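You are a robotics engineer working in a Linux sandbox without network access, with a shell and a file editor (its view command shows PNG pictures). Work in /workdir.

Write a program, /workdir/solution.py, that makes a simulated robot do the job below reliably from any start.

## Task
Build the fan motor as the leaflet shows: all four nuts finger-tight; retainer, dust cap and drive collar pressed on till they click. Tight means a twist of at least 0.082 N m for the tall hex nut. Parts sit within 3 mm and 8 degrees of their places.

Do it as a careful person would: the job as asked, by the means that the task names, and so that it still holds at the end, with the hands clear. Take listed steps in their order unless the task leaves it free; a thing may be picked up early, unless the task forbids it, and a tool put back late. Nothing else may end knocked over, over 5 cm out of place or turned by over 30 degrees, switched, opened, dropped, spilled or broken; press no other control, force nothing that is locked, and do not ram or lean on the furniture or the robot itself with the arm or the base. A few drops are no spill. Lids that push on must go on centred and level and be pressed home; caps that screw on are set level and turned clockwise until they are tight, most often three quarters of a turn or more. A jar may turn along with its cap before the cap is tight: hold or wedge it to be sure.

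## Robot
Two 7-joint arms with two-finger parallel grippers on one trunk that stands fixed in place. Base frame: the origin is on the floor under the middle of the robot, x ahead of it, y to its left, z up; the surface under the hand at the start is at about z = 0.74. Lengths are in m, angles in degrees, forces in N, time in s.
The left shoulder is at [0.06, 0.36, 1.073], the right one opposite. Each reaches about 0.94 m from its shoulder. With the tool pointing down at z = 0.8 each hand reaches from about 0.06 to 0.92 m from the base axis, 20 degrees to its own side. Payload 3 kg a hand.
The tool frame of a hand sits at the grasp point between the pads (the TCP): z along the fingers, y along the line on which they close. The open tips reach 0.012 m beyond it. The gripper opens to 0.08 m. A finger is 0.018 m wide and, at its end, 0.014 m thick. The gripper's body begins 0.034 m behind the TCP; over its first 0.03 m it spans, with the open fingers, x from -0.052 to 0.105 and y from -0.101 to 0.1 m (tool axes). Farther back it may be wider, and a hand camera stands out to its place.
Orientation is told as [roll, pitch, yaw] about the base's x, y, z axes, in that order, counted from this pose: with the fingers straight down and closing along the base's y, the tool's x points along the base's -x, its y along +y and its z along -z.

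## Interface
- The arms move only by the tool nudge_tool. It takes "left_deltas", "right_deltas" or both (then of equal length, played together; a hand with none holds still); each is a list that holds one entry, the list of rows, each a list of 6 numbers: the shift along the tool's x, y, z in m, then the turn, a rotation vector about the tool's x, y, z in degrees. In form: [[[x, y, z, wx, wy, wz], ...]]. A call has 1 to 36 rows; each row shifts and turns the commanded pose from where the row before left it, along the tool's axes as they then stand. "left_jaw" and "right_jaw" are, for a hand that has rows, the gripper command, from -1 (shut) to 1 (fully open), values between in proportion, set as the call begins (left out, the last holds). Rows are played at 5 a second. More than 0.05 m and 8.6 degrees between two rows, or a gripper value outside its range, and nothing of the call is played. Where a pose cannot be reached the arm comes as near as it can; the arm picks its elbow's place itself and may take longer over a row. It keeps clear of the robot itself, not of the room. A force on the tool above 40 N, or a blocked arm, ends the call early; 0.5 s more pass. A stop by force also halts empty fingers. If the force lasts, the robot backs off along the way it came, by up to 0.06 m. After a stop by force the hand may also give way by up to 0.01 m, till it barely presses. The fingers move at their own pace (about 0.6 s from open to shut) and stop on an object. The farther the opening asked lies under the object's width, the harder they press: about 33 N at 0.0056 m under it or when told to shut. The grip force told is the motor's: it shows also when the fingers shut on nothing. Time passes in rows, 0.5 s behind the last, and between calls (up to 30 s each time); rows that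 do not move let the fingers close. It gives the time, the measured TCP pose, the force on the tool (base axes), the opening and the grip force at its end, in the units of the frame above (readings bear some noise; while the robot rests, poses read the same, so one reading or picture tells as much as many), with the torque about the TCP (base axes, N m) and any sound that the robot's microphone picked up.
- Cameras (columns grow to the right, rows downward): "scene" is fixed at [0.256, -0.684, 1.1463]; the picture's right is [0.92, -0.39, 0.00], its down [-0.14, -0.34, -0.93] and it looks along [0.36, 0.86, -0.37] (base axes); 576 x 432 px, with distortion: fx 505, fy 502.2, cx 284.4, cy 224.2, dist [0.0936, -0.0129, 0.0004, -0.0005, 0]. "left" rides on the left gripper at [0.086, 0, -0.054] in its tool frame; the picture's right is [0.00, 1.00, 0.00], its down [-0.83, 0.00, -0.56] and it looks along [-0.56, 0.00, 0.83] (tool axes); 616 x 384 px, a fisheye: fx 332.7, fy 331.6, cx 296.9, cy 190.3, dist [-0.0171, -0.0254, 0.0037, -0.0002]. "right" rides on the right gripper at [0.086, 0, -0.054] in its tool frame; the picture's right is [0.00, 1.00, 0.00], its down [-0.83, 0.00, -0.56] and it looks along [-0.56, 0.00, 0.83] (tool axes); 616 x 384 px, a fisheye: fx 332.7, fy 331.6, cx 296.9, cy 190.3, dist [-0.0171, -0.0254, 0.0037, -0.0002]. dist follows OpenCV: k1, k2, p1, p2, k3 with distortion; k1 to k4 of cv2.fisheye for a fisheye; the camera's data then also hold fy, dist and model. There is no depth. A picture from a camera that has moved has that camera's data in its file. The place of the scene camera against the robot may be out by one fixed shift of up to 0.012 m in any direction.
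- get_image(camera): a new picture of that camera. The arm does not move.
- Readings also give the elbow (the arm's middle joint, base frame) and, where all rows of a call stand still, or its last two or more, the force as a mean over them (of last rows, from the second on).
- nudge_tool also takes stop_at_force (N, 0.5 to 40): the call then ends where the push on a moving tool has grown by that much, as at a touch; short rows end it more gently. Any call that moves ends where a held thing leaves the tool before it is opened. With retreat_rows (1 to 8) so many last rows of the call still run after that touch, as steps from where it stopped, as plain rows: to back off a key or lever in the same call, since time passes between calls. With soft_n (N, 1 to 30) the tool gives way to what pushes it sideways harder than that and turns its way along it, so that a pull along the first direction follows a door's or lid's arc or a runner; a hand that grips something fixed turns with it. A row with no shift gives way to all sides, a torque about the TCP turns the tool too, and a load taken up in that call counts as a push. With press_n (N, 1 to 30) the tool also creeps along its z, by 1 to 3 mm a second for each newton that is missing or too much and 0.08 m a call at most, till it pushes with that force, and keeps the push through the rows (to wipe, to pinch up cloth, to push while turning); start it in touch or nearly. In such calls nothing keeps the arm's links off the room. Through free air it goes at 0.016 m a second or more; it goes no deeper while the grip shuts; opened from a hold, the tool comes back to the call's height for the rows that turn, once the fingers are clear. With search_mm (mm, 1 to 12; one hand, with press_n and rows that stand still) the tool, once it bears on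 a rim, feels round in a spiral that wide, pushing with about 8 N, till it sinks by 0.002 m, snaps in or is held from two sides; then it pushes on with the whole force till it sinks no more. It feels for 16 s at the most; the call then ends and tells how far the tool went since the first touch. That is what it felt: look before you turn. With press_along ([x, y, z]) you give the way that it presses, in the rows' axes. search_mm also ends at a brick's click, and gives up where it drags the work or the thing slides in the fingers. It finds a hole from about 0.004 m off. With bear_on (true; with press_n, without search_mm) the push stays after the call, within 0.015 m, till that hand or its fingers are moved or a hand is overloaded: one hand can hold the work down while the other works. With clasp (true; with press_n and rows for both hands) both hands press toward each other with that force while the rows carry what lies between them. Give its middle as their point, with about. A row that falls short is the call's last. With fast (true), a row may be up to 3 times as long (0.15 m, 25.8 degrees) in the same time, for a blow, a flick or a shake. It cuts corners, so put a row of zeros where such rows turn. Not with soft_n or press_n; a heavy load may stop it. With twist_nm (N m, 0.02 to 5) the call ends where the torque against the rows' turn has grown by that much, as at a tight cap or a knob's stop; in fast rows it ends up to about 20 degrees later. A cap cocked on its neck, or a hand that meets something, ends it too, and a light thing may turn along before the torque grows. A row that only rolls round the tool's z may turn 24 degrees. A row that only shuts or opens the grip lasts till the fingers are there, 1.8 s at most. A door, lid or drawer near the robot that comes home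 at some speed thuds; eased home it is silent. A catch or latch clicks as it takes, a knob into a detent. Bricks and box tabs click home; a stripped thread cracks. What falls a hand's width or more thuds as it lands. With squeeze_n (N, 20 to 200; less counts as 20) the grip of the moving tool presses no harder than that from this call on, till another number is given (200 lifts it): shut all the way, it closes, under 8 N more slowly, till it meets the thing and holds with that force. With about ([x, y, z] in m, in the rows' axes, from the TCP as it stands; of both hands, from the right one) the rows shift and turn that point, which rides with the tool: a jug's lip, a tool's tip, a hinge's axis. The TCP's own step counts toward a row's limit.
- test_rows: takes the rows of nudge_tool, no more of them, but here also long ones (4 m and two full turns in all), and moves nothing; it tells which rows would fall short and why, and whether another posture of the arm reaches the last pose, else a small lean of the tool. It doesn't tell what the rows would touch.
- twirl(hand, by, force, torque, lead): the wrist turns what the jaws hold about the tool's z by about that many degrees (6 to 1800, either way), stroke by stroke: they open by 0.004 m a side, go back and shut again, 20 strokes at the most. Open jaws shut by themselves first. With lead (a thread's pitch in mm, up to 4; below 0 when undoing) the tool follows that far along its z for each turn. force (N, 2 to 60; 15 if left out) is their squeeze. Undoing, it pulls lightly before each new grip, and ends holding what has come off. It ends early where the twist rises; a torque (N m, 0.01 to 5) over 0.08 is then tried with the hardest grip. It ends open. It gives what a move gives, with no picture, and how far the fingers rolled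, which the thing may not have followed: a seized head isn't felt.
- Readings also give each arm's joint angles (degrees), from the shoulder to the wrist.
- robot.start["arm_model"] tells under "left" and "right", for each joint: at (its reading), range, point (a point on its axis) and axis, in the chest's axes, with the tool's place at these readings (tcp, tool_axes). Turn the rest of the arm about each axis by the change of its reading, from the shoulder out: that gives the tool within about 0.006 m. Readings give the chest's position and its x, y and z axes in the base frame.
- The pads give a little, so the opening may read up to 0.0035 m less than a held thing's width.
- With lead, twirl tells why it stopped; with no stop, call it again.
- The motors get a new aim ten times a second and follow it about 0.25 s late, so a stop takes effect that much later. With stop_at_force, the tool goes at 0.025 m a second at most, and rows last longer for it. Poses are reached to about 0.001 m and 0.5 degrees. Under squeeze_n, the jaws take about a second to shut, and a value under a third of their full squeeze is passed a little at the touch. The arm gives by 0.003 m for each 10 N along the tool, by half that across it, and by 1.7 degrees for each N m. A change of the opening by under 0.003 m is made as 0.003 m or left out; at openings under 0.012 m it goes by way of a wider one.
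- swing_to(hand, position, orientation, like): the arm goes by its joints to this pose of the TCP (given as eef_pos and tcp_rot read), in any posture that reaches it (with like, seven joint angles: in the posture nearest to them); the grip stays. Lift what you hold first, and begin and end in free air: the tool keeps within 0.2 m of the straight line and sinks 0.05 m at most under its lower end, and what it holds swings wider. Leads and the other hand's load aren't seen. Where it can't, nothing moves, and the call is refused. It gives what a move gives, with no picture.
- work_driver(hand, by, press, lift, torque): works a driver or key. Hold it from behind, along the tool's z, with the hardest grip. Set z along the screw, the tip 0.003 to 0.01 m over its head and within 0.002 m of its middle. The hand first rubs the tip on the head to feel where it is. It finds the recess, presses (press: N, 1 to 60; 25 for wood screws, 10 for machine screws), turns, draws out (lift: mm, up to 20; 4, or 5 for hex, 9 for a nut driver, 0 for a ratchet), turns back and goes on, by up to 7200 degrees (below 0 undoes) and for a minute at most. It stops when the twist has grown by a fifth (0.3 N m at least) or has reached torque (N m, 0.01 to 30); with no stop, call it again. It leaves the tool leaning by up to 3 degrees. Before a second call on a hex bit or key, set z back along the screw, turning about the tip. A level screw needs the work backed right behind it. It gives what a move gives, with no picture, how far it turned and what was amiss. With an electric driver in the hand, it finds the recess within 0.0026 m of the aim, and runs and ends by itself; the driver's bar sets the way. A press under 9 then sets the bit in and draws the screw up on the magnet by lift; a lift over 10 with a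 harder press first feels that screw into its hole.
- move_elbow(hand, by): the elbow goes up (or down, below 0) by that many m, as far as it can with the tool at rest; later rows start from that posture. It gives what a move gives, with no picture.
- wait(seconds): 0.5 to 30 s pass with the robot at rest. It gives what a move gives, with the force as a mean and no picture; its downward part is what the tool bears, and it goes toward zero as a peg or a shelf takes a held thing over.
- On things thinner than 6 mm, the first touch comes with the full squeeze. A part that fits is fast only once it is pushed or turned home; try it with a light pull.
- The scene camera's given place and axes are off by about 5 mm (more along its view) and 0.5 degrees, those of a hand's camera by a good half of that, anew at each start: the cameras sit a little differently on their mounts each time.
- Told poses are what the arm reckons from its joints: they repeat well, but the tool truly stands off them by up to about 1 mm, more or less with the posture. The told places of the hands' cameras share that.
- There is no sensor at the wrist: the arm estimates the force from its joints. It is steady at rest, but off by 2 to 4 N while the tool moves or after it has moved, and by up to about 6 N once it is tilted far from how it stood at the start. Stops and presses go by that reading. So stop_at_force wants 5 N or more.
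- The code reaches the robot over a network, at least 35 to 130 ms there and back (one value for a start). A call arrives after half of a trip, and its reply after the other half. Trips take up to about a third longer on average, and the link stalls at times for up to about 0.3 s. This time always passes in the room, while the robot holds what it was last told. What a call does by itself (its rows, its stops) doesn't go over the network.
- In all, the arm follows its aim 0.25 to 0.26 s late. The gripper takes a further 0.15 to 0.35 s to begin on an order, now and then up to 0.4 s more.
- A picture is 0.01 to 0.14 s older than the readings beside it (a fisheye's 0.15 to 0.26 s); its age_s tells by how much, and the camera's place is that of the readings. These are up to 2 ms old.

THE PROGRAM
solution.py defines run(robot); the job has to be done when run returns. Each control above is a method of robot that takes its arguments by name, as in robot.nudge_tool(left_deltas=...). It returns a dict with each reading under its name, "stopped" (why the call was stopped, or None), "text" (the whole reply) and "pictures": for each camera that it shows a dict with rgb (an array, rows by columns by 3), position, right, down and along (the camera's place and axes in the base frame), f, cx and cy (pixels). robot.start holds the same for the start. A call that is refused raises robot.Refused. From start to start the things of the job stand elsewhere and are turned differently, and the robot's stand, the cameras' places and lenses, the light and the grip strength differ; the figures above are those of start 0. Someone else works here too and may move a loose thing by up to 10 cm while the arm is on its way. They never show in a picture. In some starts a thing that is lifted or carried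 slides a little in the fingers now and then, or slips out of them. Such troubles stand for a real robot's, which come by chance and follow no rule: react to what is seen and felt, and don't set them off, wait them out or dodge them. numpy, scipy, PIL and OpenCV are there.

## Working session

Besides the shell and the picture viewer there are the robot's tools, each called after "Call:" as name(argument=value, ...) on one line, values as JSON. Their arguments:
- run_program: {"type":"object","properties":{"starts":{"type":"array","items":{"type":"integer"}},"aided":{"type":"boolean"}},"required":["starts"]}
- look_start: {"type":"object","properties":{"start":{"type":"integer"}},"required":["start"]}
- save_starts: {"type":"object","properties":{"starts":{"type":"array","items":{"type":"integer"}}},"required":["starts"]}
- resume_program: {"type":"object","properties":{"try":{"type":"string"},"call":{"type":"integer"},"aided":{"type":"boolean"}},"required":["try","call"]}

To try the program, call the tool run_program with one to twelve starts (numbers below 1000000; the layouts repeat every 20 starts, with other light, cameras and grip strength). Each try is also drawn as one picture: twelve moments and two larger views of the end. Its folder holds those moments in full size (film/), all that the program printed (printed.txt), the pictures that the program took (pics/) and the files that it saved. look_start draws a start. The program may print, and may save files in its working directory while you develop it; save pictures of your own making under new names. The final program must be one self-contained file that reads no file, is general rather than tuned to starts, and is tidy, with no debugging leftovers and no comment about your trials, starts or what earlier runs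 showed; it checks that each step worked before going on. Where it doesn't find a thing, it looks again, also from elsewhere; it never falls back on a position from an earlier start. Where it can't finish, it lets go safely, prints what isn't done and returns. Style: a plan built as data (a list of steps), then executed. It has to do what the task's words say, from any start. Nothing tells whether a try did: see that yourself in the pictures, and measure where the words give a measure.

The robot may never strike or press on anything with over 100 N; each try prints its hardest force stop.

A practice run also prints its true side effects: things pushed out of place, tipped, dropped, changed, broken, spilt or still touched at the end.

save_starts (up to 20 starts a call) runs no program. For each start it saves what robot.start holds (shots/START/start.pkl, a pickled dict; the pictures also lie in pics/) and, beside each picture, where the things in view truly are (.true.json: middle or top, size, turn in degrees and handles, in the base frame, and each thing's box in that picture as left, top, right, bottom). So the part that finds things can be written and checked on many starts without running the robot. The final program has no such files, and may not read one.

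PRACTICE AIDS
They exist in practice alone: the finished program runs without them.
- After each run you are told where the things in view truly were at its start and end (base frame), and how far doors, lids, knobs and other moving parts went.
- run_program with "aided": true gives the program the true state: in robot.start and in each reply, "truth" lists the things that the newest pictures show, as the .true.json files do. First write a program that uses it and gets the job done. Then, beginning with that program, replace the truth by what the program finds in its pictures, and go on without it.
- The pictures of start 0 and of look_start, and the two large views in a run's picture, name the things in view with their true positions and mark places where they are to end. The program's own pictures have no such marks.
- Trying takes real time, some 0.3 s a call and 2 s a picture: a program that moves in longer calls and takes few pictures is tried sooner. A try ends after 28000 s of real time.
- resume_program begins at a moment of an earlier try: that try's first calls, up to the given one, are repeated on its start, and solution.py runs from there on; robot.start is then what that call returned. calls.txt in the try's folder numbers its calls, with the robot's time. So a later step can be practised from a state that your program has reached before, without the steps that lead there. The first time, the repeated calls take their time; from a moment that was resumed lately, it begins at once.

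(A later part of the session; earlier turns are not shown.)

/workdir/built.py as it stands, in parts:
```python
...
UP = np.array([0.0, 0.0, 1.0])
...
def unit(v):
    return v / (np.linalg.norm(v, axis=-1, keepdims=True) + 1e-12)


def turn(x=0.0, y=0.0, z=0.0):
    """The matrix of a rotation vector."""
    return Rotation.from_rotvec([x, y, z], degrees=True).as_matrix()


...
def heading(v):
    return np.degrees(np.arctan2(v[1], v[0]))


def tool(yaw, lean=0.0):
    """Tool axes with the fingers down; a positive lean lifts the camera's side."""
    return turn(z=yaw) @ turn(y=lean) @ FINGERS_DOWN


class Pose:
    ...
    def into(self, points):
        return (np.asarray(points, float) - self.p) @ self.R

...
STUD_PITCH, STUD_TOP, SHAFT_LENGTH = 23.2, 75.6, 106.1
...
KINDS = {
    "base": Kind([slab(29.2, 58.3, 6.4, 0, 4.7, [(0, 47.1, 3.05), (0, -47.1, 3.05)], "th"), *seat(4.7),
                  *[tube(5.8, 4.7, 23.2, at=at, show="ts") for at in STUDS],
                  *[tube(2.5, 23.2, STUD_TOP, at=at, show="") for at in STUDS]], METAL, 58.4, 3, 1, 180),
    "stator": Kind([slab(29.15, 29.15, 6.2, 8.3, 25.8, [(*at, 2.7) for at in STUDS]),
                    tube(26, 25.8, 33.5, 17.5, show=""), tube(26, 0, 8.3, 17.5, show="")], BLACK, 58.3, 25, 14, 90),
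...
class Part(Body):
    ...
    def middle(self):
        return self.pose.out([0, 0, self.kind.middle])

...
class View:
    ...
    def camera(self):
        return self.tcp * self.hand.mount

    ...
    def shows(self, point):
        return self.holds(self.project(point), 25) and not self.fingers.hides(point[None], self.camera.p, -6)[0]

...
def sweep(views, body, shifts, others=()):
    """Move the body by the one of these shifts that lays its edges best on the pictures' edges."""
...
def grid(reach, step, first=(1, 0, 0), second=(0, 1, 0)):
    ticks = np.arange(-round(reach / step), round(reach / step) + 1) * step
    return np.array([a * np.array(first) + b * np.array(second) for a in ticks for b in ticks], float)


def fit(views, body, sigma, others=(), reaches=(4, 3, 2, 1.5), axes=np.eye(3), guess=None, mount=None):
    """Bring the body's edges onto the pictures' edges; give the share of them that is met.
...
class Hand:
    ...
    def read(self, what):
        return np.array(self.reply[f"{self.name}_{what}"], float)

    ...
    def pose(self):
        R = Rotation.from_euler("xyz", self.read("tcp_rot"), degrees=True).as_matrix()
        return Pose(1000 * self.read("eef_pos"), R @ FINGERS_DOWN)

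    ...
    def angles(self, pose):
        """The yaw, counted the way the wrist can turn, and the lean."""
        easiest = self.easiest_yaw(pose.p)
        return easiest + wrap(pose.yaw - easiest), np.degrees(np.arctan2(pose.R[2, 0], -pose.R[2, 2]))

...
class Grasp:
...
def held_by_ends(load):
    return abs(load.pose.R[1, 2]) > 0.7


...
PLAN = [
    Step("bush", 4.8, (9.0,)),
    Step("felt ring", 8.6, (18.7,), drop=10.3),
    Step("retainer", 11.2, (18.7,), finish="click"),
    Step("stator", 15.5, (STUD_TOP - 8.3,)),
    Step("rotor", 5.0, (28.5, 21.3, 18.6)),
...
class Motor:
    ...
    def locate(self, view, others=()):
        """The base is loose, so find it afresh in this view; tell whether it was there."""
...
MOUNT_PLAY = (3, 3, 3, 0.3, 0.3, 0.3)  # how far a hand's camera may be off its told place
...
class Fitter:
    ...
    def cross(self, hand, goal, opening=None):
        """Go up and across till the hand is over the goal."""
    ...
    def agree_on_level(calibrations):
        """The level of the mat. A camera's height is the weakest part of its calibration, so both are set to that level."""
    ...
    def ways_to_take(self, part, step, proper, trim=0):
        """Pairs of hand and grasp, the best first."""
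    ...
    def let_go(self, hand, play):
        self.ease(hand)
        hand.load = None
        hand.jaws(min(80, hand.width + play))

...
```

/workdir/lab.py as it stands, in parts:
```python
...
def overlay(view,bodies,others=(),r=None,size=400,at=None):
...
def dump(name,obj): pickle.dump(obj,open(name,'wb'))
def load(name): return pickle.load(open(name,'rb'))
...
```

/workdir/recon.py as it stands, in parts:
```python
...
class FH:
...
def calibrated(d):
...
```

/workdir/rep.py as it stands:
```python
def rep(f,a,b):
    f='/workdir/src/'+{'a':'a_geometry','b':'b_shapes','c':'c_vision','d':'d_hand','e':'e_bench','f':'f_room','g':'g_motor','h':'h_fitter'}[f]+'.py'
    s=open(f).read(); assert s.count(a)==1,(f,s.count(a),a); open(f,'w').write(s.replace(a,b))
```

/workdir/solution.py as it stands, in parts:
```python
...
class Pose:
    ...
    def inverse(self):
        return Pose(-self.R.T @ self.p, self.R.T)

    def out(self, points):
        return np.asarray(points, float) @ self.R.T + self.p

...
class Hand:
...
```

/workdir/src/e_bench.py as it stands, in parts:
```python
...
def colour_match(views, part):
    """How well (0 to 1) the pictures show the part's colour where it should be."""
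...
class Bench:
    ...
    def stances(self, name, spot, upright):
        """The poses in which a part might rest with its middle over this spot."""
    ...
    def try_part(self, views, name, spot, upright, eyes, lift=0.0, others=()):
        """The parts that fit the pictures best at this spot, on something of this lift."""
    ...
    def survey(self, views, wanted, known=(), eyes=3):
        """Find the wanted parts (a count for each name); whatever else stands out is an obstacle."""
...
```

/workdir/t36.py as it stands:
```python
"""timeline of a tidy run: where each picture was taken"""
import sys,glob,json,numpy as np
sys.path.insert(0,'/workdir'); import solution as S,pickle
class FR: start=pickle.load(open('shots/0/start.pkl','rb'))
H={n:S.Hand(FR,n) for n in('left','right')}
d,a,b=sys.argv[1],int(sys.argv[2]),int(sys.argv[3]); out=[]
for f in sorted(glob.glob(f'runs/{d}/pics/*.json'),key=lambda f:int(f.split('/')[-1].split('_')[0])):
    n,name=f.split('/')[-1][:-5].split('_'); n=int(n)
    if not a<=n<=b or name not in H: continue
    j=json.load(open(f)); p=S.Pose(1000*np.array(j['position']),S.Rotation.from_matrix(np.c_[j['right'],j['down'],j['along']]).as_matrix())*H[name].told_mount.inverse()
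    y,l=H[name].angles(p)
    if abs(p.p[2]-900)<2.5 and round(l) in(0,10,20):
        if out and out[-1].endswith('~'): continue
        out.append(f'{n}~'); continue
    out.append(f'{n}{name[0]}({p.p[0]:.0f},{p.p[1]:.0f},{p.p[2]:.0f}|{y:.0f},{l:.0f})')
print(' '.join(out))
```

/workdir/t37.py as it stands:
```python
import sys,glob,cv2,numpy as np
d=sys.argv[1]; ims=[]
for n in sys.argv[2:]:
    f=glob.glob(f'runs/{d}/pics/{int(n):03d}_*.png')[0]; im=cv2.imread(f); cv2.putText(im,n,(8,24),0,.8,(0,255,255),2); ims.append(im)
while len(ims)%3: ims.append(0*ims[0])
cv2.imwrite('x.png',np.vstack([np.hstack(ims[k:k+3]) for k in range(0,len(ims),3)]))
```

View /workdir/x.png

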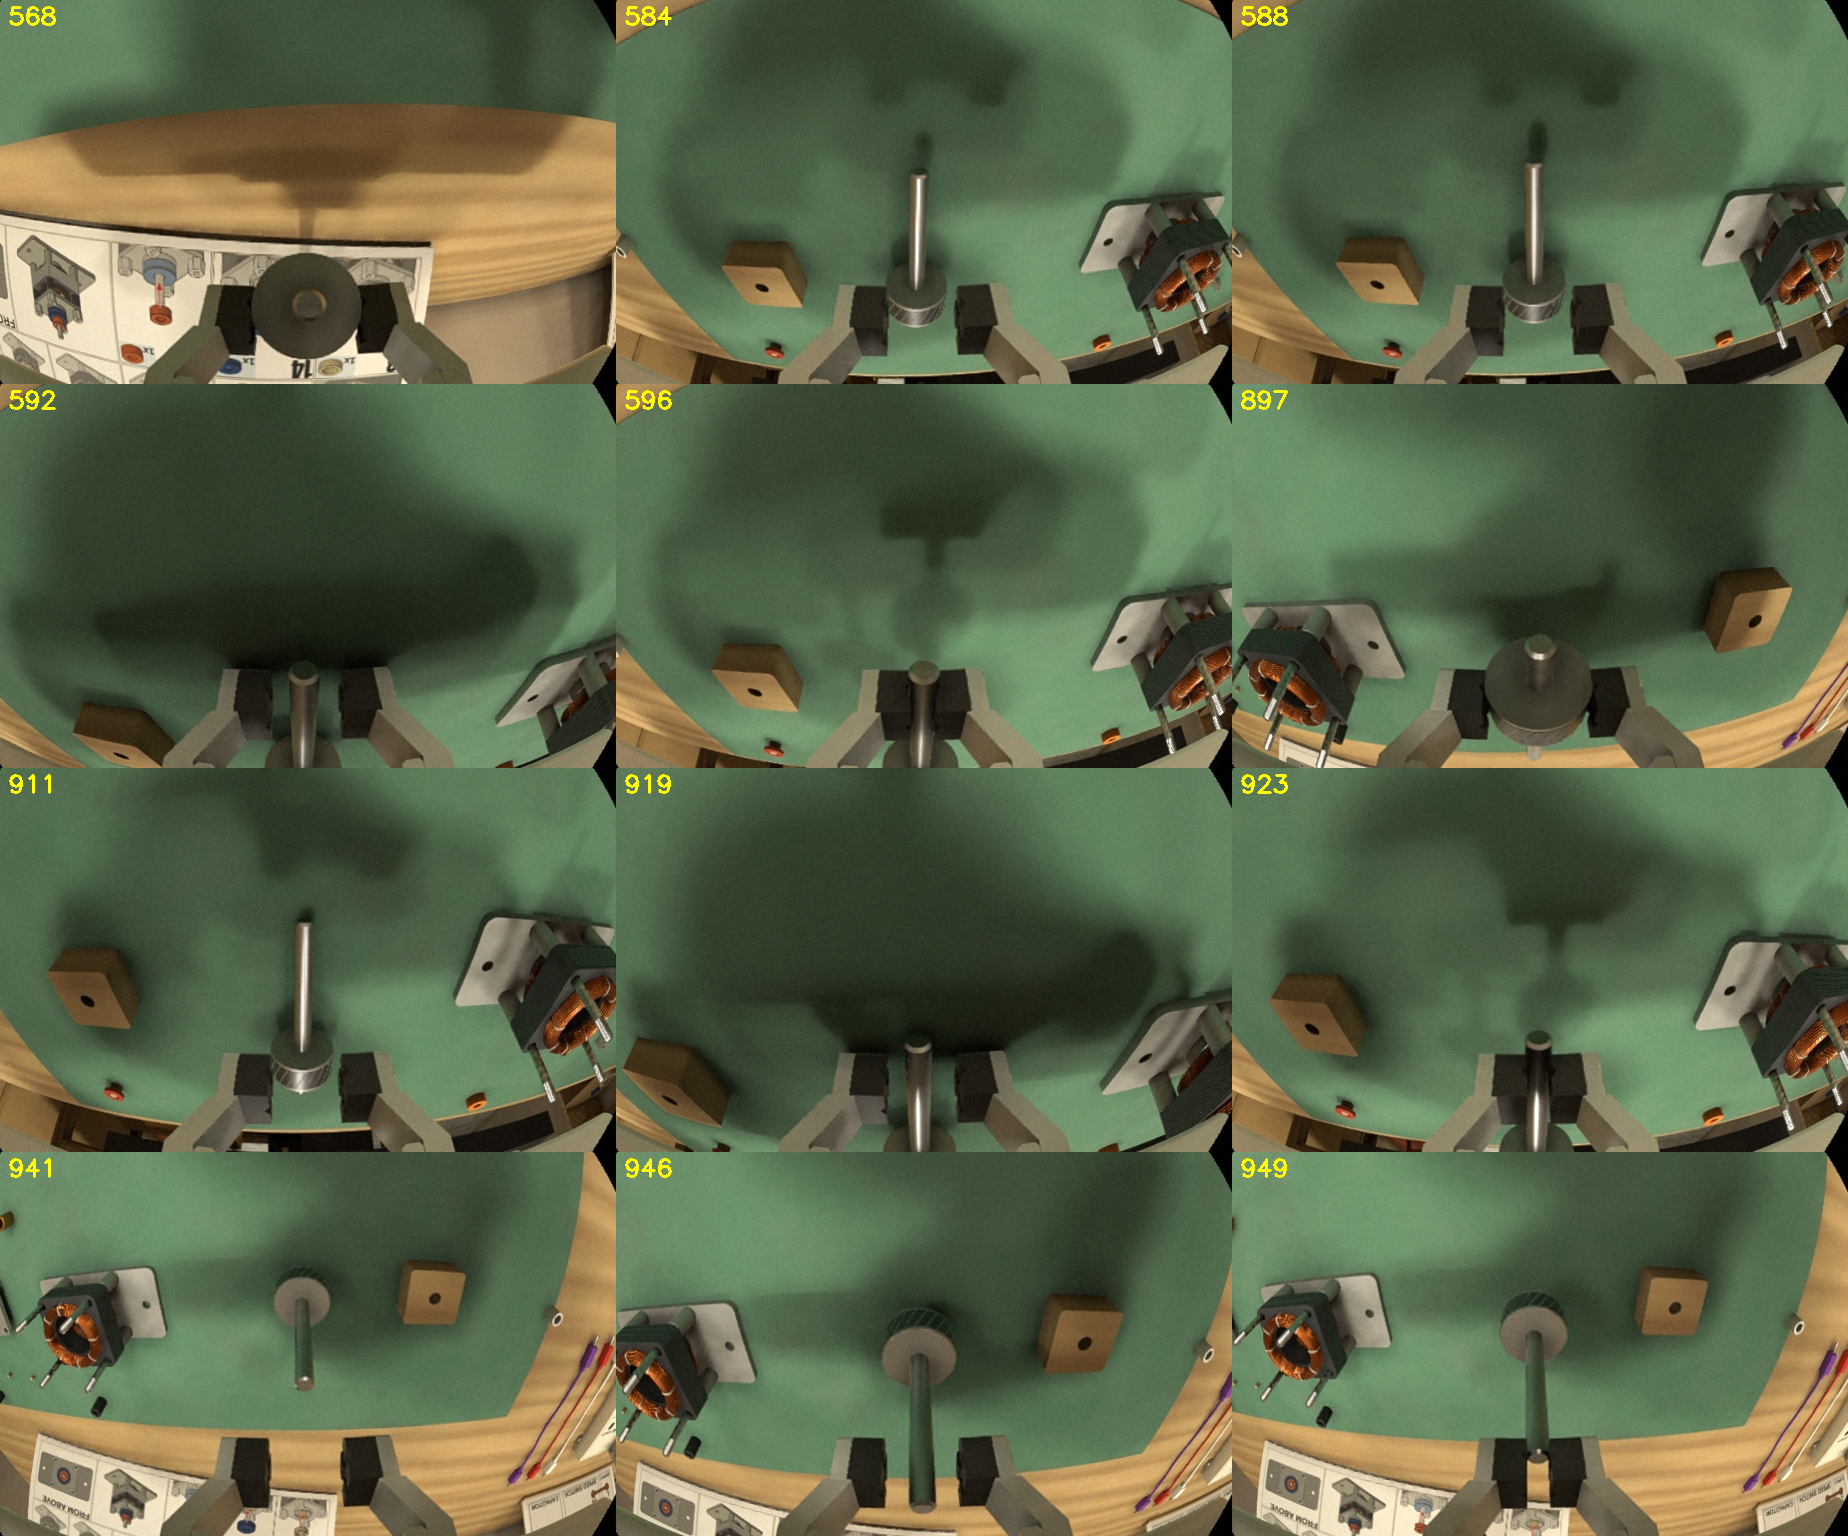

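View /workdir/y.png

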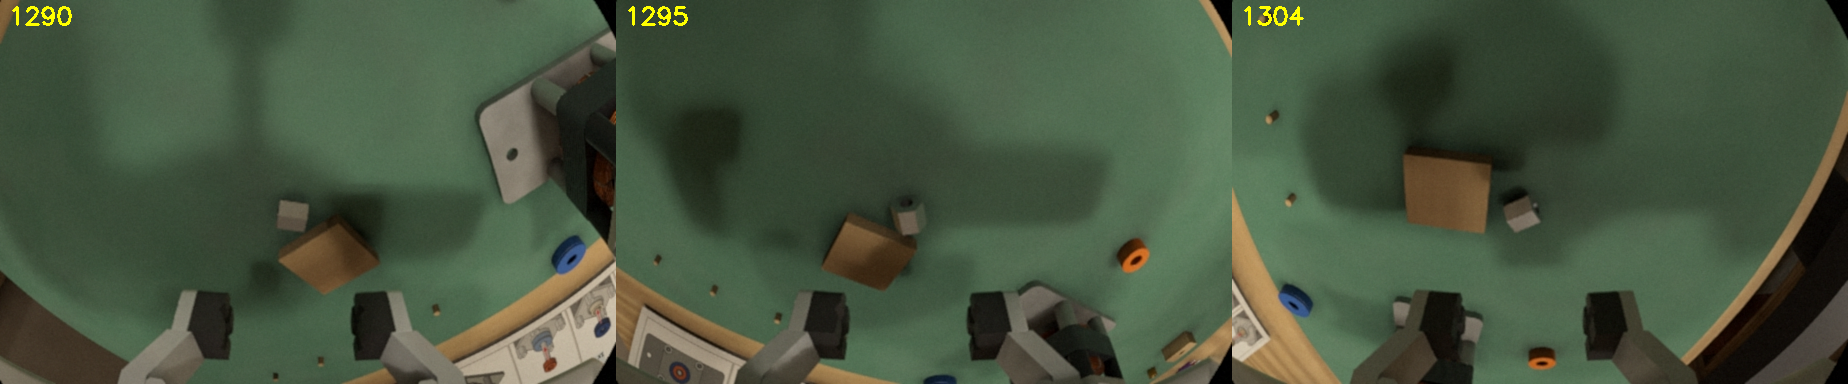

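```bash
cd /workdir && cat > t38.py <<'E'
from recon import *
import __main__; __main__.FH=FH
d=sys.argv[1]
hands,V,M,B=calibrated(d)
pickle.dump((hands,V,M,B),open(f'v/{d}.pkl','wb'))
E
(python t38.py 039_start117 & python t38.py 039_start102; wait) 2>&1 | tail -6
cat > t39.py <<'E'
import sys,glob,json,numpy as np,pickle
import solution as S
class FR: start=pickle.load(open('shots/0/start.pkl','rb'))
H={n:S.Hand(FR,n) for n in('left','right')}
for d in sorted(glob.glob('runs/03[789]_start*')):
    if not glob.glob(d+'/calls.txt'): continue
    run=0; out=[]; last=None
    for f in sorted(glob.glob(d+'/pics/*.json'),key=lambda f:int(f.split('/')[-1].split('_')[0])):
        n,name=f.split('/')[-1][:-5].split('_'); n=int(n)
        if name not in H or n<125: continue
        j=json.load(open(f)); p=S.Pose(1000*np.array(j['position']),S.Rotation.from_matrix(np.c_[j['right'],j['down'],j['along']]).as_matrix())*H[name].told_mount.inverse()
        run=run+1 if abs(p.p[2]-900)<4 else 0
        if run==8: out.append(n)
    print(d[5:],out,end='; ')
E
python t39.py; python t37.py 039_start102 611 955 1008 1014 1020 949
```

```text
calib right base 0.8 [586.02  50.15 747.94]
calib left base 0.79 [586.53  49.81 748.15]
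calib left base 0.85 [686.4  -50.33 748.15]
calib right base 0.76 [686.49 -48.91 750.4 ]
037_start80 [214]; 037_start81 [1017, 1321]; 037_start82 [371, 774, 871]; 037_start83 []; 037_start84 []; 037_start90 []; 037_start91 []; 038_start105 []; 038_start106 [1174]; 038_start92 [475]; 038_start93 [263, 345, 433, 1201, 1575, 1836]; 038_start95 [718]; 038_start96 []; 038_start98 [570]; 039_start102 [637, 979, 1249, 1558, 1906, 2142, 2463, 2812]; 039_start103 []; 039_start104 []; 039_start111 []; 039_start113 []; 039_start114 []; 039_start116 [314, 675, 1192]; 039_start117 [968, 1242, 1330, 1411, 1496, 1581, 1662]; 039_start119 [584]; 039_start127 [610]; 039_start128 []; 039_start129 []; 
```

View /workdir/x.png

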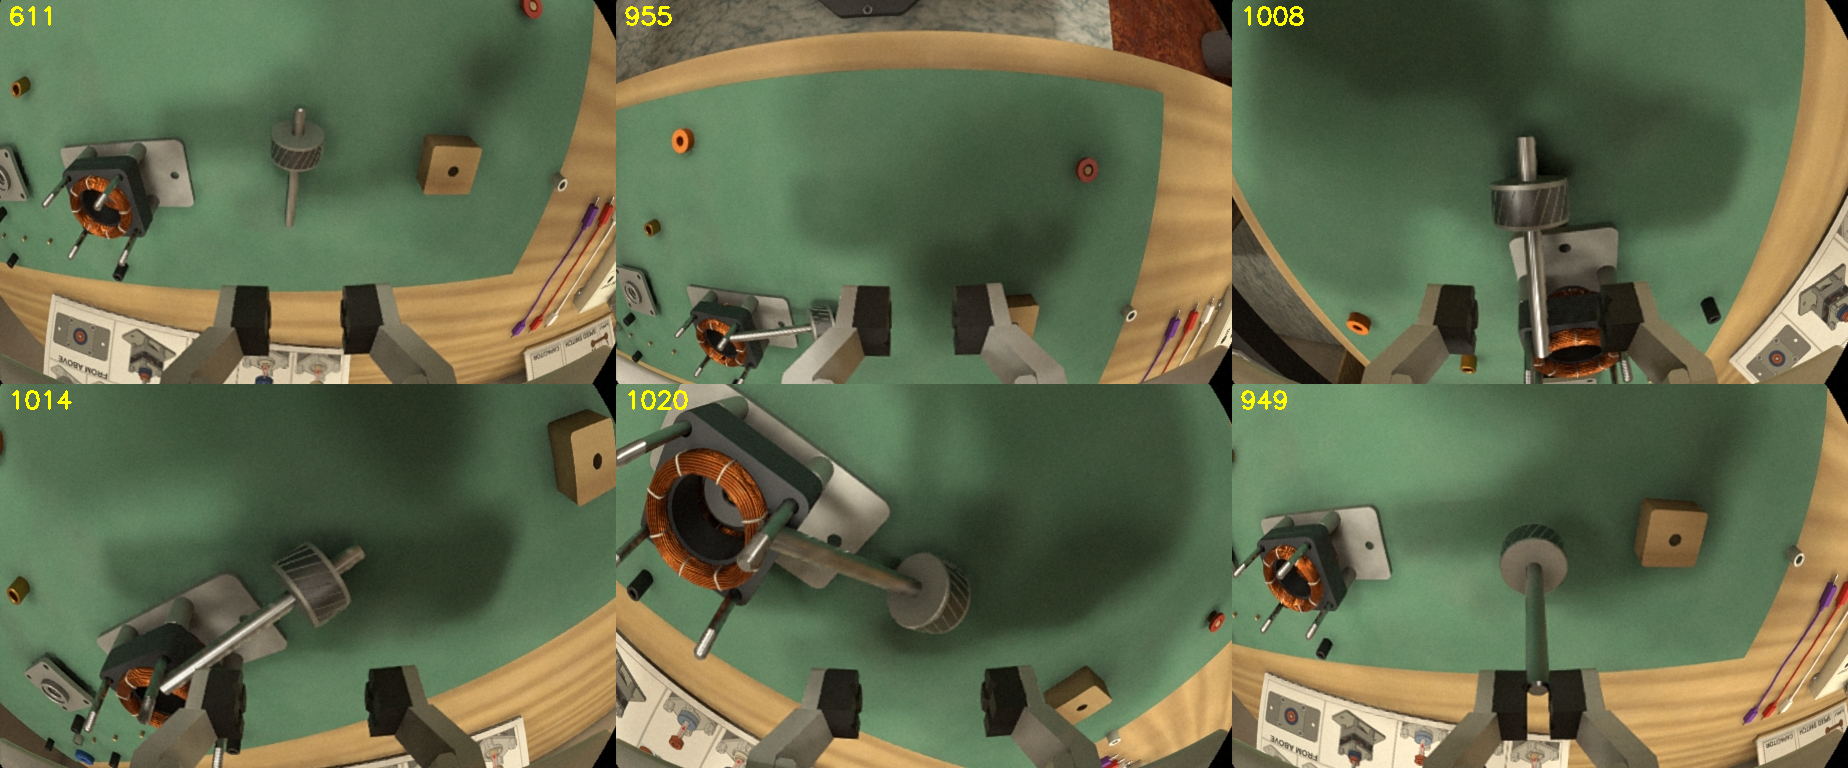

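```bash
cd /workdir && cat > t40.py <<'E'
from recon import *
import __main__; __main__.FH=FH
lab.log=lambda *a:print(*a)
F=Fitter(FR)
def ways(p,step):
    for trim,proper in product((0,2,4),(False,)):
        t=time.time(); w=F.ways_to_take(p,step,proper,trim); print(' trim',trim,len(w),'%.0fs'%(time.time()-t),[(h.name[0],np.round(h.angles(g.pose)).tolist(),round(float(g.cost),1),(g.pose.p-p.middle).round().tolist(),round(g.width,1),round(g.opening,1),g.uprights) for h,g in w[:3]])
def case(d,built,a,b,name,loc):
    hands,V,M,B=load(f'v/{d}.pkl'); L=list(V.values())
    level=Fitter.agree_on_level([(L[k:k+7],Part('base',M.pose)) for k in(17,24)]) if 0 else 748.1
    for k in(17,24):
        part=Part('base',Pose([*M.pose.p[:2],level],M.pose.R)); fit(L[k:k+7],part,(20,20,.005,.2,.2,5),mount=MOUNT_PLAY,guess=part.pose)
    B.mat.p[2]=M.floor=M.pose.p[2]=level; M.built=PLAN[:built]; M.locate(V[loc])
    vs=[v for n,v in V.items() if a<=n<=b]; t=time.time()
    B.survey(vs,M.wanted,[M.body]); print(len(vs),'views %.0fs'%(time.time()-t),[(p.name,p.middle.round(1).tolist(),round(p.pose.tilt),round(heading(p.pose.R[:,2])),round(p.score,2)) for p in B.parts if p.name==name])
    F.bench=B; F.motor=M
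    for p in B.parts:
        if p.name==name: ways(p,PLAN[built])
    pickle.dump((M,B),open(f'v/case_{d}.pkl','wb'))
if sys.argv[1]=='r':
    case('039_start102',4,955,1002,'rotor',554); case('039_start102',4,955,1020,'rotor',554)
else:
    V=load('v/039_start117.pkl')[1]; n=max(k for k in V if k<1195); print([k for k in V if 1150<k<1225])
    case('039_start117',15,1215,1304,'nut',n)
E
(python t40.py r > v/a.out 2>&1 & python t40.py n > v/b.out 2>&1; wait); cat v/a.out v/b.out | cut -c1-400; python t36.py 039_start117 1150 1250
```

```text
Traceback (most recent call last):
  File "/workdir/t40.py", line 21, in <module>
    case('039_start102',4,955,1002,'rotor',554); case('039_start102',4,955,1020,'rotor',554)
    ~~~~^^^^^^^^^^^^^^^^^^^^^^^^^^^^^^^^^^^^^^^
  File "/workdir/t40.py", line 9, in case
    hands,V,M,B=load(f'v/{d}.pkl'); L=list(V.values())
                ~~~~^^^^^^^^^^^^^^
  File "/workdir/lab.py", line 39, in load
    def load(name): return pickle.load(open(name,'rb'))
                           ~~~~~~~~~~~^^^^^^^^^^^^^^^^^
  File "/workdir/lab.py", line 43, in _vs
    def _vs(s,d): s.__dict__.update(d); s.tones=cv2.GaussianBlur(np.sqrt(s.rgb.astype(np.float32)+8),(0,0),0.7)
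                                        ^^^^^^^
AttributeError: property 'tones' of 'View' object has no setter
Traceback (most recent call last):
  File "/workdir/t40.py", line 23, in <module>
    V=load('v/039_start117.pkl')[1]; n=max(k for k in V if k<1195); print([k for k in V if 1150<k<1225])
      ~~~~^^^^^^^^^^^^^^^^^^^^^^
  File "/workdir/lab.py", line 39, in load
    def load(name): return pickle.load(open(name,'rb'))
                           ~~~~~~~~~~~^^^^^^^^^^^^^^^^^
  File "/workdir/lab.py", line 43, in _vs
    def _vs(s,d): s.__dict__.update(d); s.tones=cv2.GaussianBlur(np.sqrt(s.rgb.astype(np.float32)+8),(0,0),0.7)
                                        ^^^^^^^
AttributeError: property 'tones' of 'View' object has no setter
1154l(609,22,832|-21,0) 1177l(609,22,832|-20,0) 1199l(611,21,832|-21,-0) 1216l(611,21,884|-75,0) 1221~
```

```bash
cd /workdir && sed -n 36,48p lab.py && sed -i 's/^def _vs(s,d): .*/def _vs(s,d): s.__dict__.update({k:v for k,v in d.items() if k not in("tones","colours")})/' lab.py && sed -i "s/n=max(k for k in V if k<1195); print(\[k for k in V if 1150<k<1225\])/n=1216/; s/15,1215,1304/15,1220,1304/" t40.py && (python t40.py r > v/a.out 2>&1 & python t40.py n > v/b.out 2>&1; wait); cat v/a.out v/b.out | cut -c1-400
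```

```text
    return np.ascontiguousarray(im[::-1,::-1])
from dev import sheet
def dump(name,obj): pickle.dump(obj,open(name,'wb'))
def load(name): return pickle.load(open(name,'rb'))
def _gs(s): d=dict(s.__dict__); d.pop('robot',None); d['reply']={k:v for k,v in d['reply'].items() if k!='pictures'}; return d
Hand.__getstate__=_gs
def _vg(s): d=dict(s.__dict__); d.pop('tones',None); d.pop('colours',None); return d
def _vs(s,d): s.__dict__.update(d); s.tones=cv2.GaussianBlur(np.sqrt(s.rgb.astype(np.float32)+8),(0,0),0.7)
View.__getstate__=_vg; View.__setstate__=_vs
def ps(p): return f'{p.p} r{rotvec(p.R)}'
SHOWN=[]; NSHOW=[0]; TAP=[None]; NKEEP=Counter()
def show(tag,view,bodies,others=(),r=None):
    try: im=overlay(view,bodies,others,r,size=260)
motor 0.73 [686.98 -48.02 748.1 ] -0.77
15 views 34s []
motor 0.73 [686.98 -48.02 748.1 ] -0.77
18 views 35s []
motor 0.24 [587.51  48.71 748.1 ] -2.39
motor 0.36 [589.5   46.69 748.1 ] 0.24
21 views 7s [('nut', [543.2, -95.3, 754.2], 90, -142, np.float64(0.75))]
 trim 0 0 0s []
 trim 2 0 0s []
 trim 4 0 0s []
```

```bash
cd /workdir && grep -n "upright\b\|held_by_ends" src/*.py | cut -c1-150; cat > ed10.py <<'E'
from rep import rep
# skew pinches
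rep('f','''def held_by_ends(load):
    return abs(load.pose.R[1, 2]) > 0.7
''','''def held_askew(load):
    """Whether a fallen part is pinched other than square across; it can then only be carried as it lies."""
    return load.kind.lying > 0 and abs(load.pose.R[1, 2]) > 0.35
''')
rep('f','    if held_by_ends(load):\n','    if held_askew(load):\n')
rep('f','''    if part.name != "rotor" and kind.lying and tilt >= 60:  # by its ends
        face = part.middle + np.outer(np.arange(1 - kind.width / 2, kind.width / 2 - 1, 0.25), UP)
        for yaw in along + np.array([-90, 90]):
            yield part.middle, part.prisms[0].z1 - part.prisms[0].z0, yaw, face
''','''    if part.name != "rotor" and kind.lying and tilt >= 60:  # askew, or by its ends
        face = part.middle + np.outer(np.arange(1 - kind.width / 2, kind.width / 2 - 1, 0.25), UP)
        for yaw in (along + half + skew for half in (0, 180) for skew in range(30, 151, 15)):
            yield part.middle, np.ptp(part.corners @ tool(yaw)[:, 1]), yaw, face
''')
rep('f','''                cost += -0.7 * choices if choices else 60
''','''                cost += -0.7 * choices if choices else 60 + 15 * held_askew(load)
''')
rep('f','yield Grasp(pose, width, opening, proper, bool(choices), cost)','yield Grasp(pose, min(width, kind.width) if held_askew(load) else width, opening, proper, bool(choices), cost)')
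rep('h','flat = lean_now if held_by_ends(load)','flat = lean_now if held_askew(load)')
rep('h','''        self.let_go(hand, 12)
''','''        self.bench.stale |= held_askew(hand.load)  # it may have turned between the pads
        self.let_go(hand, 12)
''')
# a leaning rotor can be pinched on its body too
rep('f','if part.name == "rotor" and tilt >= 60:','if part.name == "rotor" and tilt > 20:')
# leaning stances
rep('e','''    def stances(self, name, spot, upright):
        """The poses in which a part might rest with its middle over this spot."""''','''    def stances(self, name, spot, stance):
        """The poses in which a part might be standing, lying or leaning with its middle over this spot."""''')
rep('e','''        if upright:
            floors +=''','''        if stance == "standing":
            floors +=''')
rep('e','''        elif name == "rotor":  # it rests''','''        elif stance == "leaning":
            ways, tilts = (range(0, 360, 8), range(40, 140, 12)) if name == "rotor" else (range(0, 360, 30), range(15, 90, 15))
            turns = [turn(z=way) @ turn(y=tilt) for way in ways for tilt in tilts]
        elif name == "rotor":  # it rests''')
rep('e','def try_part(self, views, name, spot, upright, eyes','def try_part(self, views, name, spot, stance, eyes')
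rep('e','self.stances(name, spot, upright)','self.stances(name, spot, stance)')
rep('e','''            for upright in (True, False) if lift < STUD_TOP - 2 else ():
                found += self.try_part(views, name, spot[:2], upright, 3, lift, [motor])''','''            for stance in ("standing", "lying") if lift < STUD_TOP - 2 else ():
                found += self.try_part(views, name, spot[:2], stance, 3, lift, [motor])''')
rep('e','''            for upright, enough in ((True, 0.72), (False, 0.4)):
''','''            for stance, enough in (("standing", 0.72), ("lying", 0.4), ("leaning", 0.5)):
''')
rep('e','''(high if upright and KINDS[name].middle > 20 else low)''','''(high if stance == "standing" and KINDS[name].middle > 20 else low)''')
rep('e','chart if upright or name == "rotor"','chart if stance == "standing" or name == "rotor"')
rep('e','self.try_part(views, name, spot, upright, eyes)]','self.try_part(views, name, spot, stance, eyes)]')
E
python ed10.py && (python t40.py r > v/a.out 2>&1 & python t40.py n > v/b.out 2>&1; wait); cat v/a.out v/b.out | cut -c1-400
```

```text
src/d_hand.py:135:        """Swing the elbow back into the upright plane through shoulder and hand, which has to be at home."""
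src/e_bench.py:138:    def stances(self, name, spot, upright):
src/e_bench.py:143:        if upright:
src/e_bench.py:162:    def try_part(self, views, name, spot, upright, eyes, lift=0.0, others=()):
src/e_bench.py:167:        parts = [Part(name, pose.moved(lift * UP)) for pose in self.stances(name, spot, upright)]
src/e_bench.py:182:            for upright in (True, False) if lift < STUD_TOP - 2 else ():
src/e_bench.py:183:                found += self.try_part(views, name, spot[:2], upright, 3, lift, [motor])
src/e_bench.py:203:            for upright, enough in ((True, 0.72), (False, 0.4)):
src/e_bench.py:205:                    chart = (high if upright and KINDS[name].middle > 20 else low) * (1 - taken) * near
src/e_bench.py:206:                    spots = self.spots(chart if upright or name == "rotor" else chart * ~clutter, name)
src/e_bench.py:207:                    found += [part for spot in spots for part in self.try_part(views, name, spot, upright, eyes)]
src/f_room.py:65:    """The lean of the tool at which the part held is upright."""
src/f_room.py:69:def held_by_ends(load):
src/f_room.py:75:    if held_by_ends(load):
src/h_fitter.py:245:        """The hand that then holds a part for the step, upright and in the proper grasp."""
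src/h_fitter.py:331:        flat = lean_now if held_by_ends(load) else plumb_lean(load) - np.sign(plumb_lean(load) - lean_now) * load.kind.lying
motor 0.73 [686.98 -48.02 748.1 ] -0.77
15 views 56s [('rotor', [674.5, 42.3, 766.8], 64, -95, np.float64(0.55))]
 trim 0 344 0s [('r', [85.0, 0.0], -0.7, [-3.0, -38.0, 28.0], 8, 22, True), ('r', [85.0, 5.0], 0.1, [-3.0, -37.0, 26.0], 8, 22, True), ('r', [85.0, 0.0], 0.8, [-3.0, -35.0, 28.0], 8, 22, True)]
 trim 2 344 0s [('r', [85.0, 0.0], -0.7, [-3.0, -38.0, 28.0], 8, 22, True), ('r', [85.0, 5.0], 0.1, [-3.0, -37.0, 26.0], 8, 22, True), ('r', [85.0, 0.0], 0.8, [-3.0, -35.0, 28.0], 8, 22, True)]
 trim 4 348 0s [('r', [85.0, 0.0], -0.7, [-3.0, -38.0, 28.0], 8, 22, True), ('r', [85.0, 5.0], 0.1, [-3.0, -37.0, 26.0], 8, 22, True), ('r', [85.0, 0.0], 0.8, [-3.0, -35.0, 28.0], 8, 22, True)]
motor 0.73 [686.98 -48.02 748.1 ] -0.77
18 views 57s []
motor 0.24 [587.51  48.71 748.1 ] -2.39
motor 0.36 [589.5   46.69 748.1 ] 0.24
21 views 7s [('nut', [543.2, -95.3, 754.2], 90, -142, np.float64(0.75))]
 trim 0 518 1s [('r', [-7.0, 0.0], 75.0, [0.0, 0.0, 8.0], 12.2, np.float64(34.5), False), ('l', [-7.0, 0.0], 75.0, [0.0, 0.0, 8.0], 12.2, np.float64(34.5), False), ('r', [-7.0, -5.0], 75.8, [-1.0, 0.0, 8.0], 12.2, np.float64(34.5), False)]
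 trim 2 793 1s [('r', [-7.0, 0.0], 75.0, [0.0, 0.0, 8.0], 12.2, np.float64(34.5), False), ('l', [-7.0, 0.0], 75.0, [0.0, 0.0, 8.0], 12.2, np.float64(34.5), False), ('r', [-7.0, -5.0], 75.8, [-1.0, 0.0, 8.0], 12.2, np.float64(34.5), False)]
 trim 4 1114 1s [('r', [-7.0, 0.0], 75.0, [0.0, 0.0, 8.0], 12.2, np.float64(34.5), False), ('r', [8.0, 0.0], 75.0, [0.0, 0.0, 8.0], 12.2, np.float64(34.2), False), ('l', [-7.0, 0.0], 75.0, [0.0, 0.0, 8.0], 12.2, np.float64(34.5), False)]
```

```bash
cd /workdir && cat > t41.py <<'E'
from recon import *
import __main__; __main__.FH=FH
hands,V,M,B=load('v/039_start102.pkl'); L=list(V.values())
for k in(17,24):
    part=Part('base',Pose([*M.pose.p[:2],748.1],M.pose.R)); fit(L[k:k+7],part,(20,20,.005,.2,.2,5),mount=MOUNT_PLAY,guess=part.pose)
M,B=load('v/case_039_start102.pkl')
vs=[v for n,v in V.items() if 955<=n<=1020]; close=vs[-3:]
print('expected',M.pose.into([674,42,767]))
for views in(vs[:-3],vs):
  for spot in([674,42],[679,46],[670,38]):
    ps_=B.try_part(views,'rotor',np.array(spot,float),'leaning',3)
    print(len(views),spot,[(p.middle.round().tolist(),round(p.pose.tilt),round(heading(p.pose.R[:,2])),round(float(p.score),2),round(colour_match(close,p),2)) for p in ps_])
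p=max(ps_,key=lambda p:p.score)
cv2.imwrite('x.png',np.hstack([overlay(v,[p],(),None,size=500) for v in close]))
E
python t41.py
```

```text
expected [-14.18  89.83  18.9 ]
15 [674, 42] [([674.0, 41.0, 768.0], 52, -97, 0.47, 1.0), ([674.0, 42.0, 766.0], 62, -90, 0.5, 1.0), ([675.0, 44.0, 765.0], 74, -89, 0.46, 1.0), ([675.0, 42.0, 767.0], 64, -95, 0.55, 1.0)]
15 [679, 46] [([674.0, 41.0, 768.0], 52, -97, 0.47, 1.0), ([674.0, 42.0, 766.0], 62, -90, 0.5, 1.0), ([675.0, 44.0, 765.0], 74, -89, 0.46, 1.0), ([675.0, 42.0, 767.0], 64, -95, 0.55, 1.0)]
15 [670, 38] [([674.0, 40.0, 767.0], 53, -96, 0.51, 1.0), ([675.0, 42.0, 766.0], 64, -90, 0.55, 1.0), ([675.0, 43.0, 766.0], 76, -88, 0.48, 1.0), ([674.0, 42.0, 767.0], 64, -95, 0.61, 1.0)]
18 [674, 42] [([674.0, 40.0, 768.0], 51, -89, 0.36, 1.0), ([674.0, 40.0, 769.0], 53, -97, 0.33, 1.0), ([674.0, 42.0, 766.0], 65, -90, 0.45, 1.0), ([674.0, 41.0, 767.0], 63, -98, 0.45, 1.0)]
18 [679, 46] [([673.0, 40.0, 768.0], 53, -103, 0.43, 1.0), ([674.0, 40.0, 769.0], 53, -97, 0.33, 1.0), ([674.0, 41.0, 767.0], 63, -98, 0.45, 1.0), ([674.0, 42.0, 766.0], 65, -90, 0.45, 1.0)]
18 [670, 38] [([673.0, 40.0, 768.0], 53, -103, 0.43, 1.0), ([673.0, 43.0, 766.0], 76, -87, 0.43, 1.0), ([675.0, 42.0, 765.0], 65, -89, 0.45, 1.0), ([674.0, 40.0, 766.0], 63, -94, 0.55, 1.0)]
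```

View /workdir/x.png

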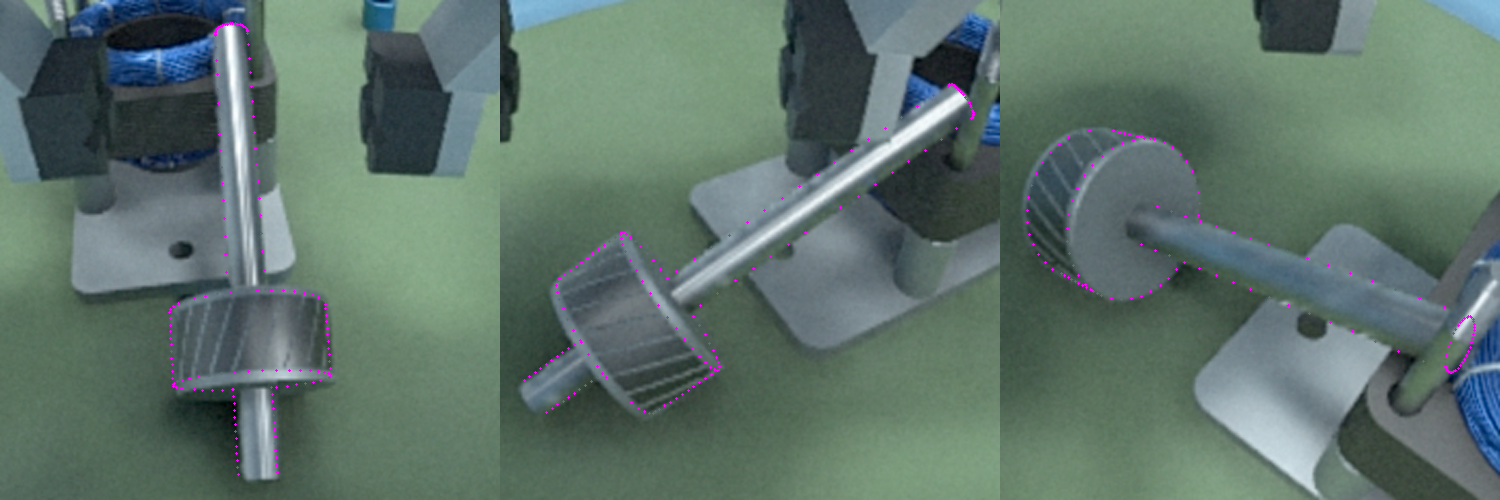

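```bash
cd /workdir && cat > t42.py <<'E'
exec(open('t41.py').read().split("print('expected'")[0])
old=lab.fit_loose
def twice(views,part,others=()):
    fit(views,part,(4,4,2,4,4,8),others,reaches=(5,4,3)); return fit(views,part,(4,4,2,4,4,8),others,reaches=(5,4,3,2,1.5))
def wide(views,part,others=()): return fit(views,part,(4,4,2,4,4,8),others,reaches=(12,9,7,5,4,3,2,1.5))
for f in(old,twice,wide):
  lab.fit_loose=f; print(f.__name__)
  for views in(vs[:-3],vs):
    for spot in([674,42],[679,46],[670,38]):
      ps_=sorted(B.try_part(views,'rotor',np.array(spot,float),'leaning',3),key=lambda p:-p.score)[:2]
      print(len(views),[(p.middle.round(1).tolist(),round(p.pose.tilt,1),round(heading(p.pose.R[:,2]),1),round(float(p.score),2)) for p in ps_])
E
python t42.py | sed 's/np.float64//g'
```

```text
fit_loose
15 [([674.5, 42.3, 766.8], (64.1), (-95.1), 0.55), ([674.4, 42.5, 766.2], (62.0), (-90.1), 0.5)]
15 [([674.5, 42.3, 766.8], (64.1), (-95.1), 0.55), ([674.4, 42.5, 766.2], (62.0), (-90.1), 0.5)]
15 [([674.4, 42.1, 767.2], (63.8), (-95.0), 0.61), ([674.6, 42.4, 766.4], (63.6), (-89.8), 0.55)]
18 [([673.6, 41.4, 766.7], (62.9), (-97.9), 0.45), ([674.2, 42.2, 765.8], (65.2), (-89.8), 0.45)]
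18 [([673.6, 41.4, 766.7], (62.9), (-97.9), 0.45), ([674.2, 42.2, 765.8], (65.2), (-89.8), 0.45)]
18 [([674.1, 40.5, 766.2], (62.7), (-94.4), 0.55), ([674.8, 41.9, 765.4], (65.3), (-88.8), 0.45)]
twice
15 [([674.3, 42.3, 766.6], (61.3), (-92.0), 0.55), ([674.5, 42.2, 767.0], (63.9), (-94.7), 0.55)]
15 [([674.3, 42.3, 766.6], (61.3), (-92.0), 0.55), ([674.5, 42.2, 767.0], (63.9), (-94.7), 0.55)]
15 [([674.4, 42.0, 767.2], (63.8), (-94.3), 0.6), ([674.0, 40.1, 767.3], (53.9), (-95.7), 0.51)]
18 [([674.1, 42.2, 765.9], (65.2), (-90.0), 0.49), ([674.4, 40.7, 766.0], (62.0), (-98.5), 0.41)]
18 [([674.1, 42.2, 765.9], (65.2), (-90.0), 0.49), ([672.9, 40.5, 768.1], (54.4), (-102.4), 0.41)]
18 [([674.0, 40.5, 766.2], (62.7), (-94.3), 0.56), ([674.5, 42.0, 765.6], (65.1), (-89.6), 0.44)]
wide
15 [([674.4, 42.3, 766.7], (60.7), (-94.1), 0.56), ([674.4, 42.3, 766.7], (60.8), (-94.2), 0.56)]
15 [([674.4, 42.3, 766.7], (60.7), (-94.1), 0.56), ([674.4, 42.3, 766.7], (60.8), (-94.2), 0.56)]
15 [([674.5, 42.0, 767.1], (63.7), (-93.5), 0.59), ([674.5, 42.1, 766.8], (60.4), (-94.3), 0.54)]
18 [([674.0, 42.1, 765.9], (65.0), (-90.9), 0.48), ([674.4, 40.4, 766.2], (62.0), (-97.9), 0.46)]
18 [([674.0, 42.1, 765.9], (65.0), (-90.9), 0.48), ([674.4, 40.4, 766.2], (62.0), (-97.9), 0.46)]
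18 [([674.1, 40.5, 766.2], (62.7), (-94.4), 0.54), ([674.0, 42.1, 765.9], (65.0), (-90.9), 0.48)]
```

```bash
cd /workdir && cat > t43.py <<'E'
exec(open('t41.py').read().split("print('expected'")[0])
def spun(part,R): return Part(part.name,Pose(part.middle+R@(part.pose.p-part.middle),R@part.pose.R))
def rock(views,part,others=()):
    side=unit(np.cross(UP,part.pose.R[:,2]))
    tries=[spun(part,turn(z=a)@turn(*b*side)) for a in np.arange(-6,6.1,1.5) for b in np.arange(-6,6.1,1.5)]
    sh=np.vstack([grid(1,.5)+z*UP for z in(-1,0,1)])
    sc=[sweep(views,t,sh,others) for t in tries]; part.pose=tries[np.argmax(sc)].pose
    return fit(views,part,(4,4,2,4,4,8),others,reaches=(3,2,1.5))
for views,use in((vs[:-3],None),(vs,close)):
    for spot in([674,42],[670,38]):
      for p in sorted(B.try_part(views,'rotor',np.array(spot,float),'leaning',3),key=lambda p:-p.score)[:3]:
        u=use or sorted([v for v in views if v.shows(p.middle)],key=lambda v:np.linalg.norm(v.camera.p-p.middle))[:3]
        t=time.time(); s=rock(u,p); print(len(views),round(p.score,2),'->',round(s,2),p.middle.round(1),round(p.pose.tilt,1),round(heading(p.pose.R[:,2]),1),[round(fit([v],Part('rotor',p.pose),(4,4,2,4,4,8)),2) for v in u],'%.1fs'%(time.time()-t))
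print([v.hand.name for v in close])
E
python t43.py | sed 's/np.float64//g'
```

```text
15 0.55 -> 0.56 [674.3  42.3 766.7] 60.9 -94.3 [0.73, 0.54, 0.64] 0.4s
15 0.5 -> 0.56 [674.4  42.3 766.7] 60.9 -94.3 [0.72, 0.56, 0.67] 0.4s
15 0.47 -> 0.53 [674.5  42.  766.7] 58.9 -96.1 [0.75, 0.56, 0.64] 0.4s
15 0.61 -> 0.56 [674.4  42.3 766.7] 60.7 -94.1 [0.72, 0.54, 0.62] 0.4s
15 0.55 -> 0.55 [674.4  42.3 766.7] 60.9 -94.3 [0.73, 0.55, 0.65] 0.4s
15 0.51 -> 0.55 [673.8  40.8 769.1] 59.7 -95.2 [0.76, 0.59, 0.59] 0.4s
18 0.45 -> 0.59 [673.6  40.2 766.7] 63.7 -93.3 [0.61, 0.7, 0.69] 0.4s
18 0.45 -> 0.53 [673.5  41.  766.7] 63.4 -93.6 [0.62, 0.69, 0.67] 0.4s
18 0.36 -> 0.47 [673.3  39.3 767. ] 57.3 -93.1 [0.59, 0.5, 0.57] 0.4s
18 0.55 -> 0.62 [673.6  40.2 766.8] 63.8 -93.3 [0.59, 0.72, 0.68] 0.4s
18 0.45 -> 0.54 [673.9  40.5 766.2] 62.8 -94.2 [0.64, 0.66, 0.67] 0.4s
18 0.43 -> 0.46 [673.4  39.7 767.3] 59.2 -97.1 [0.56, 0.52, 0.55] 0.4s
['left', 'left', 'left']
```

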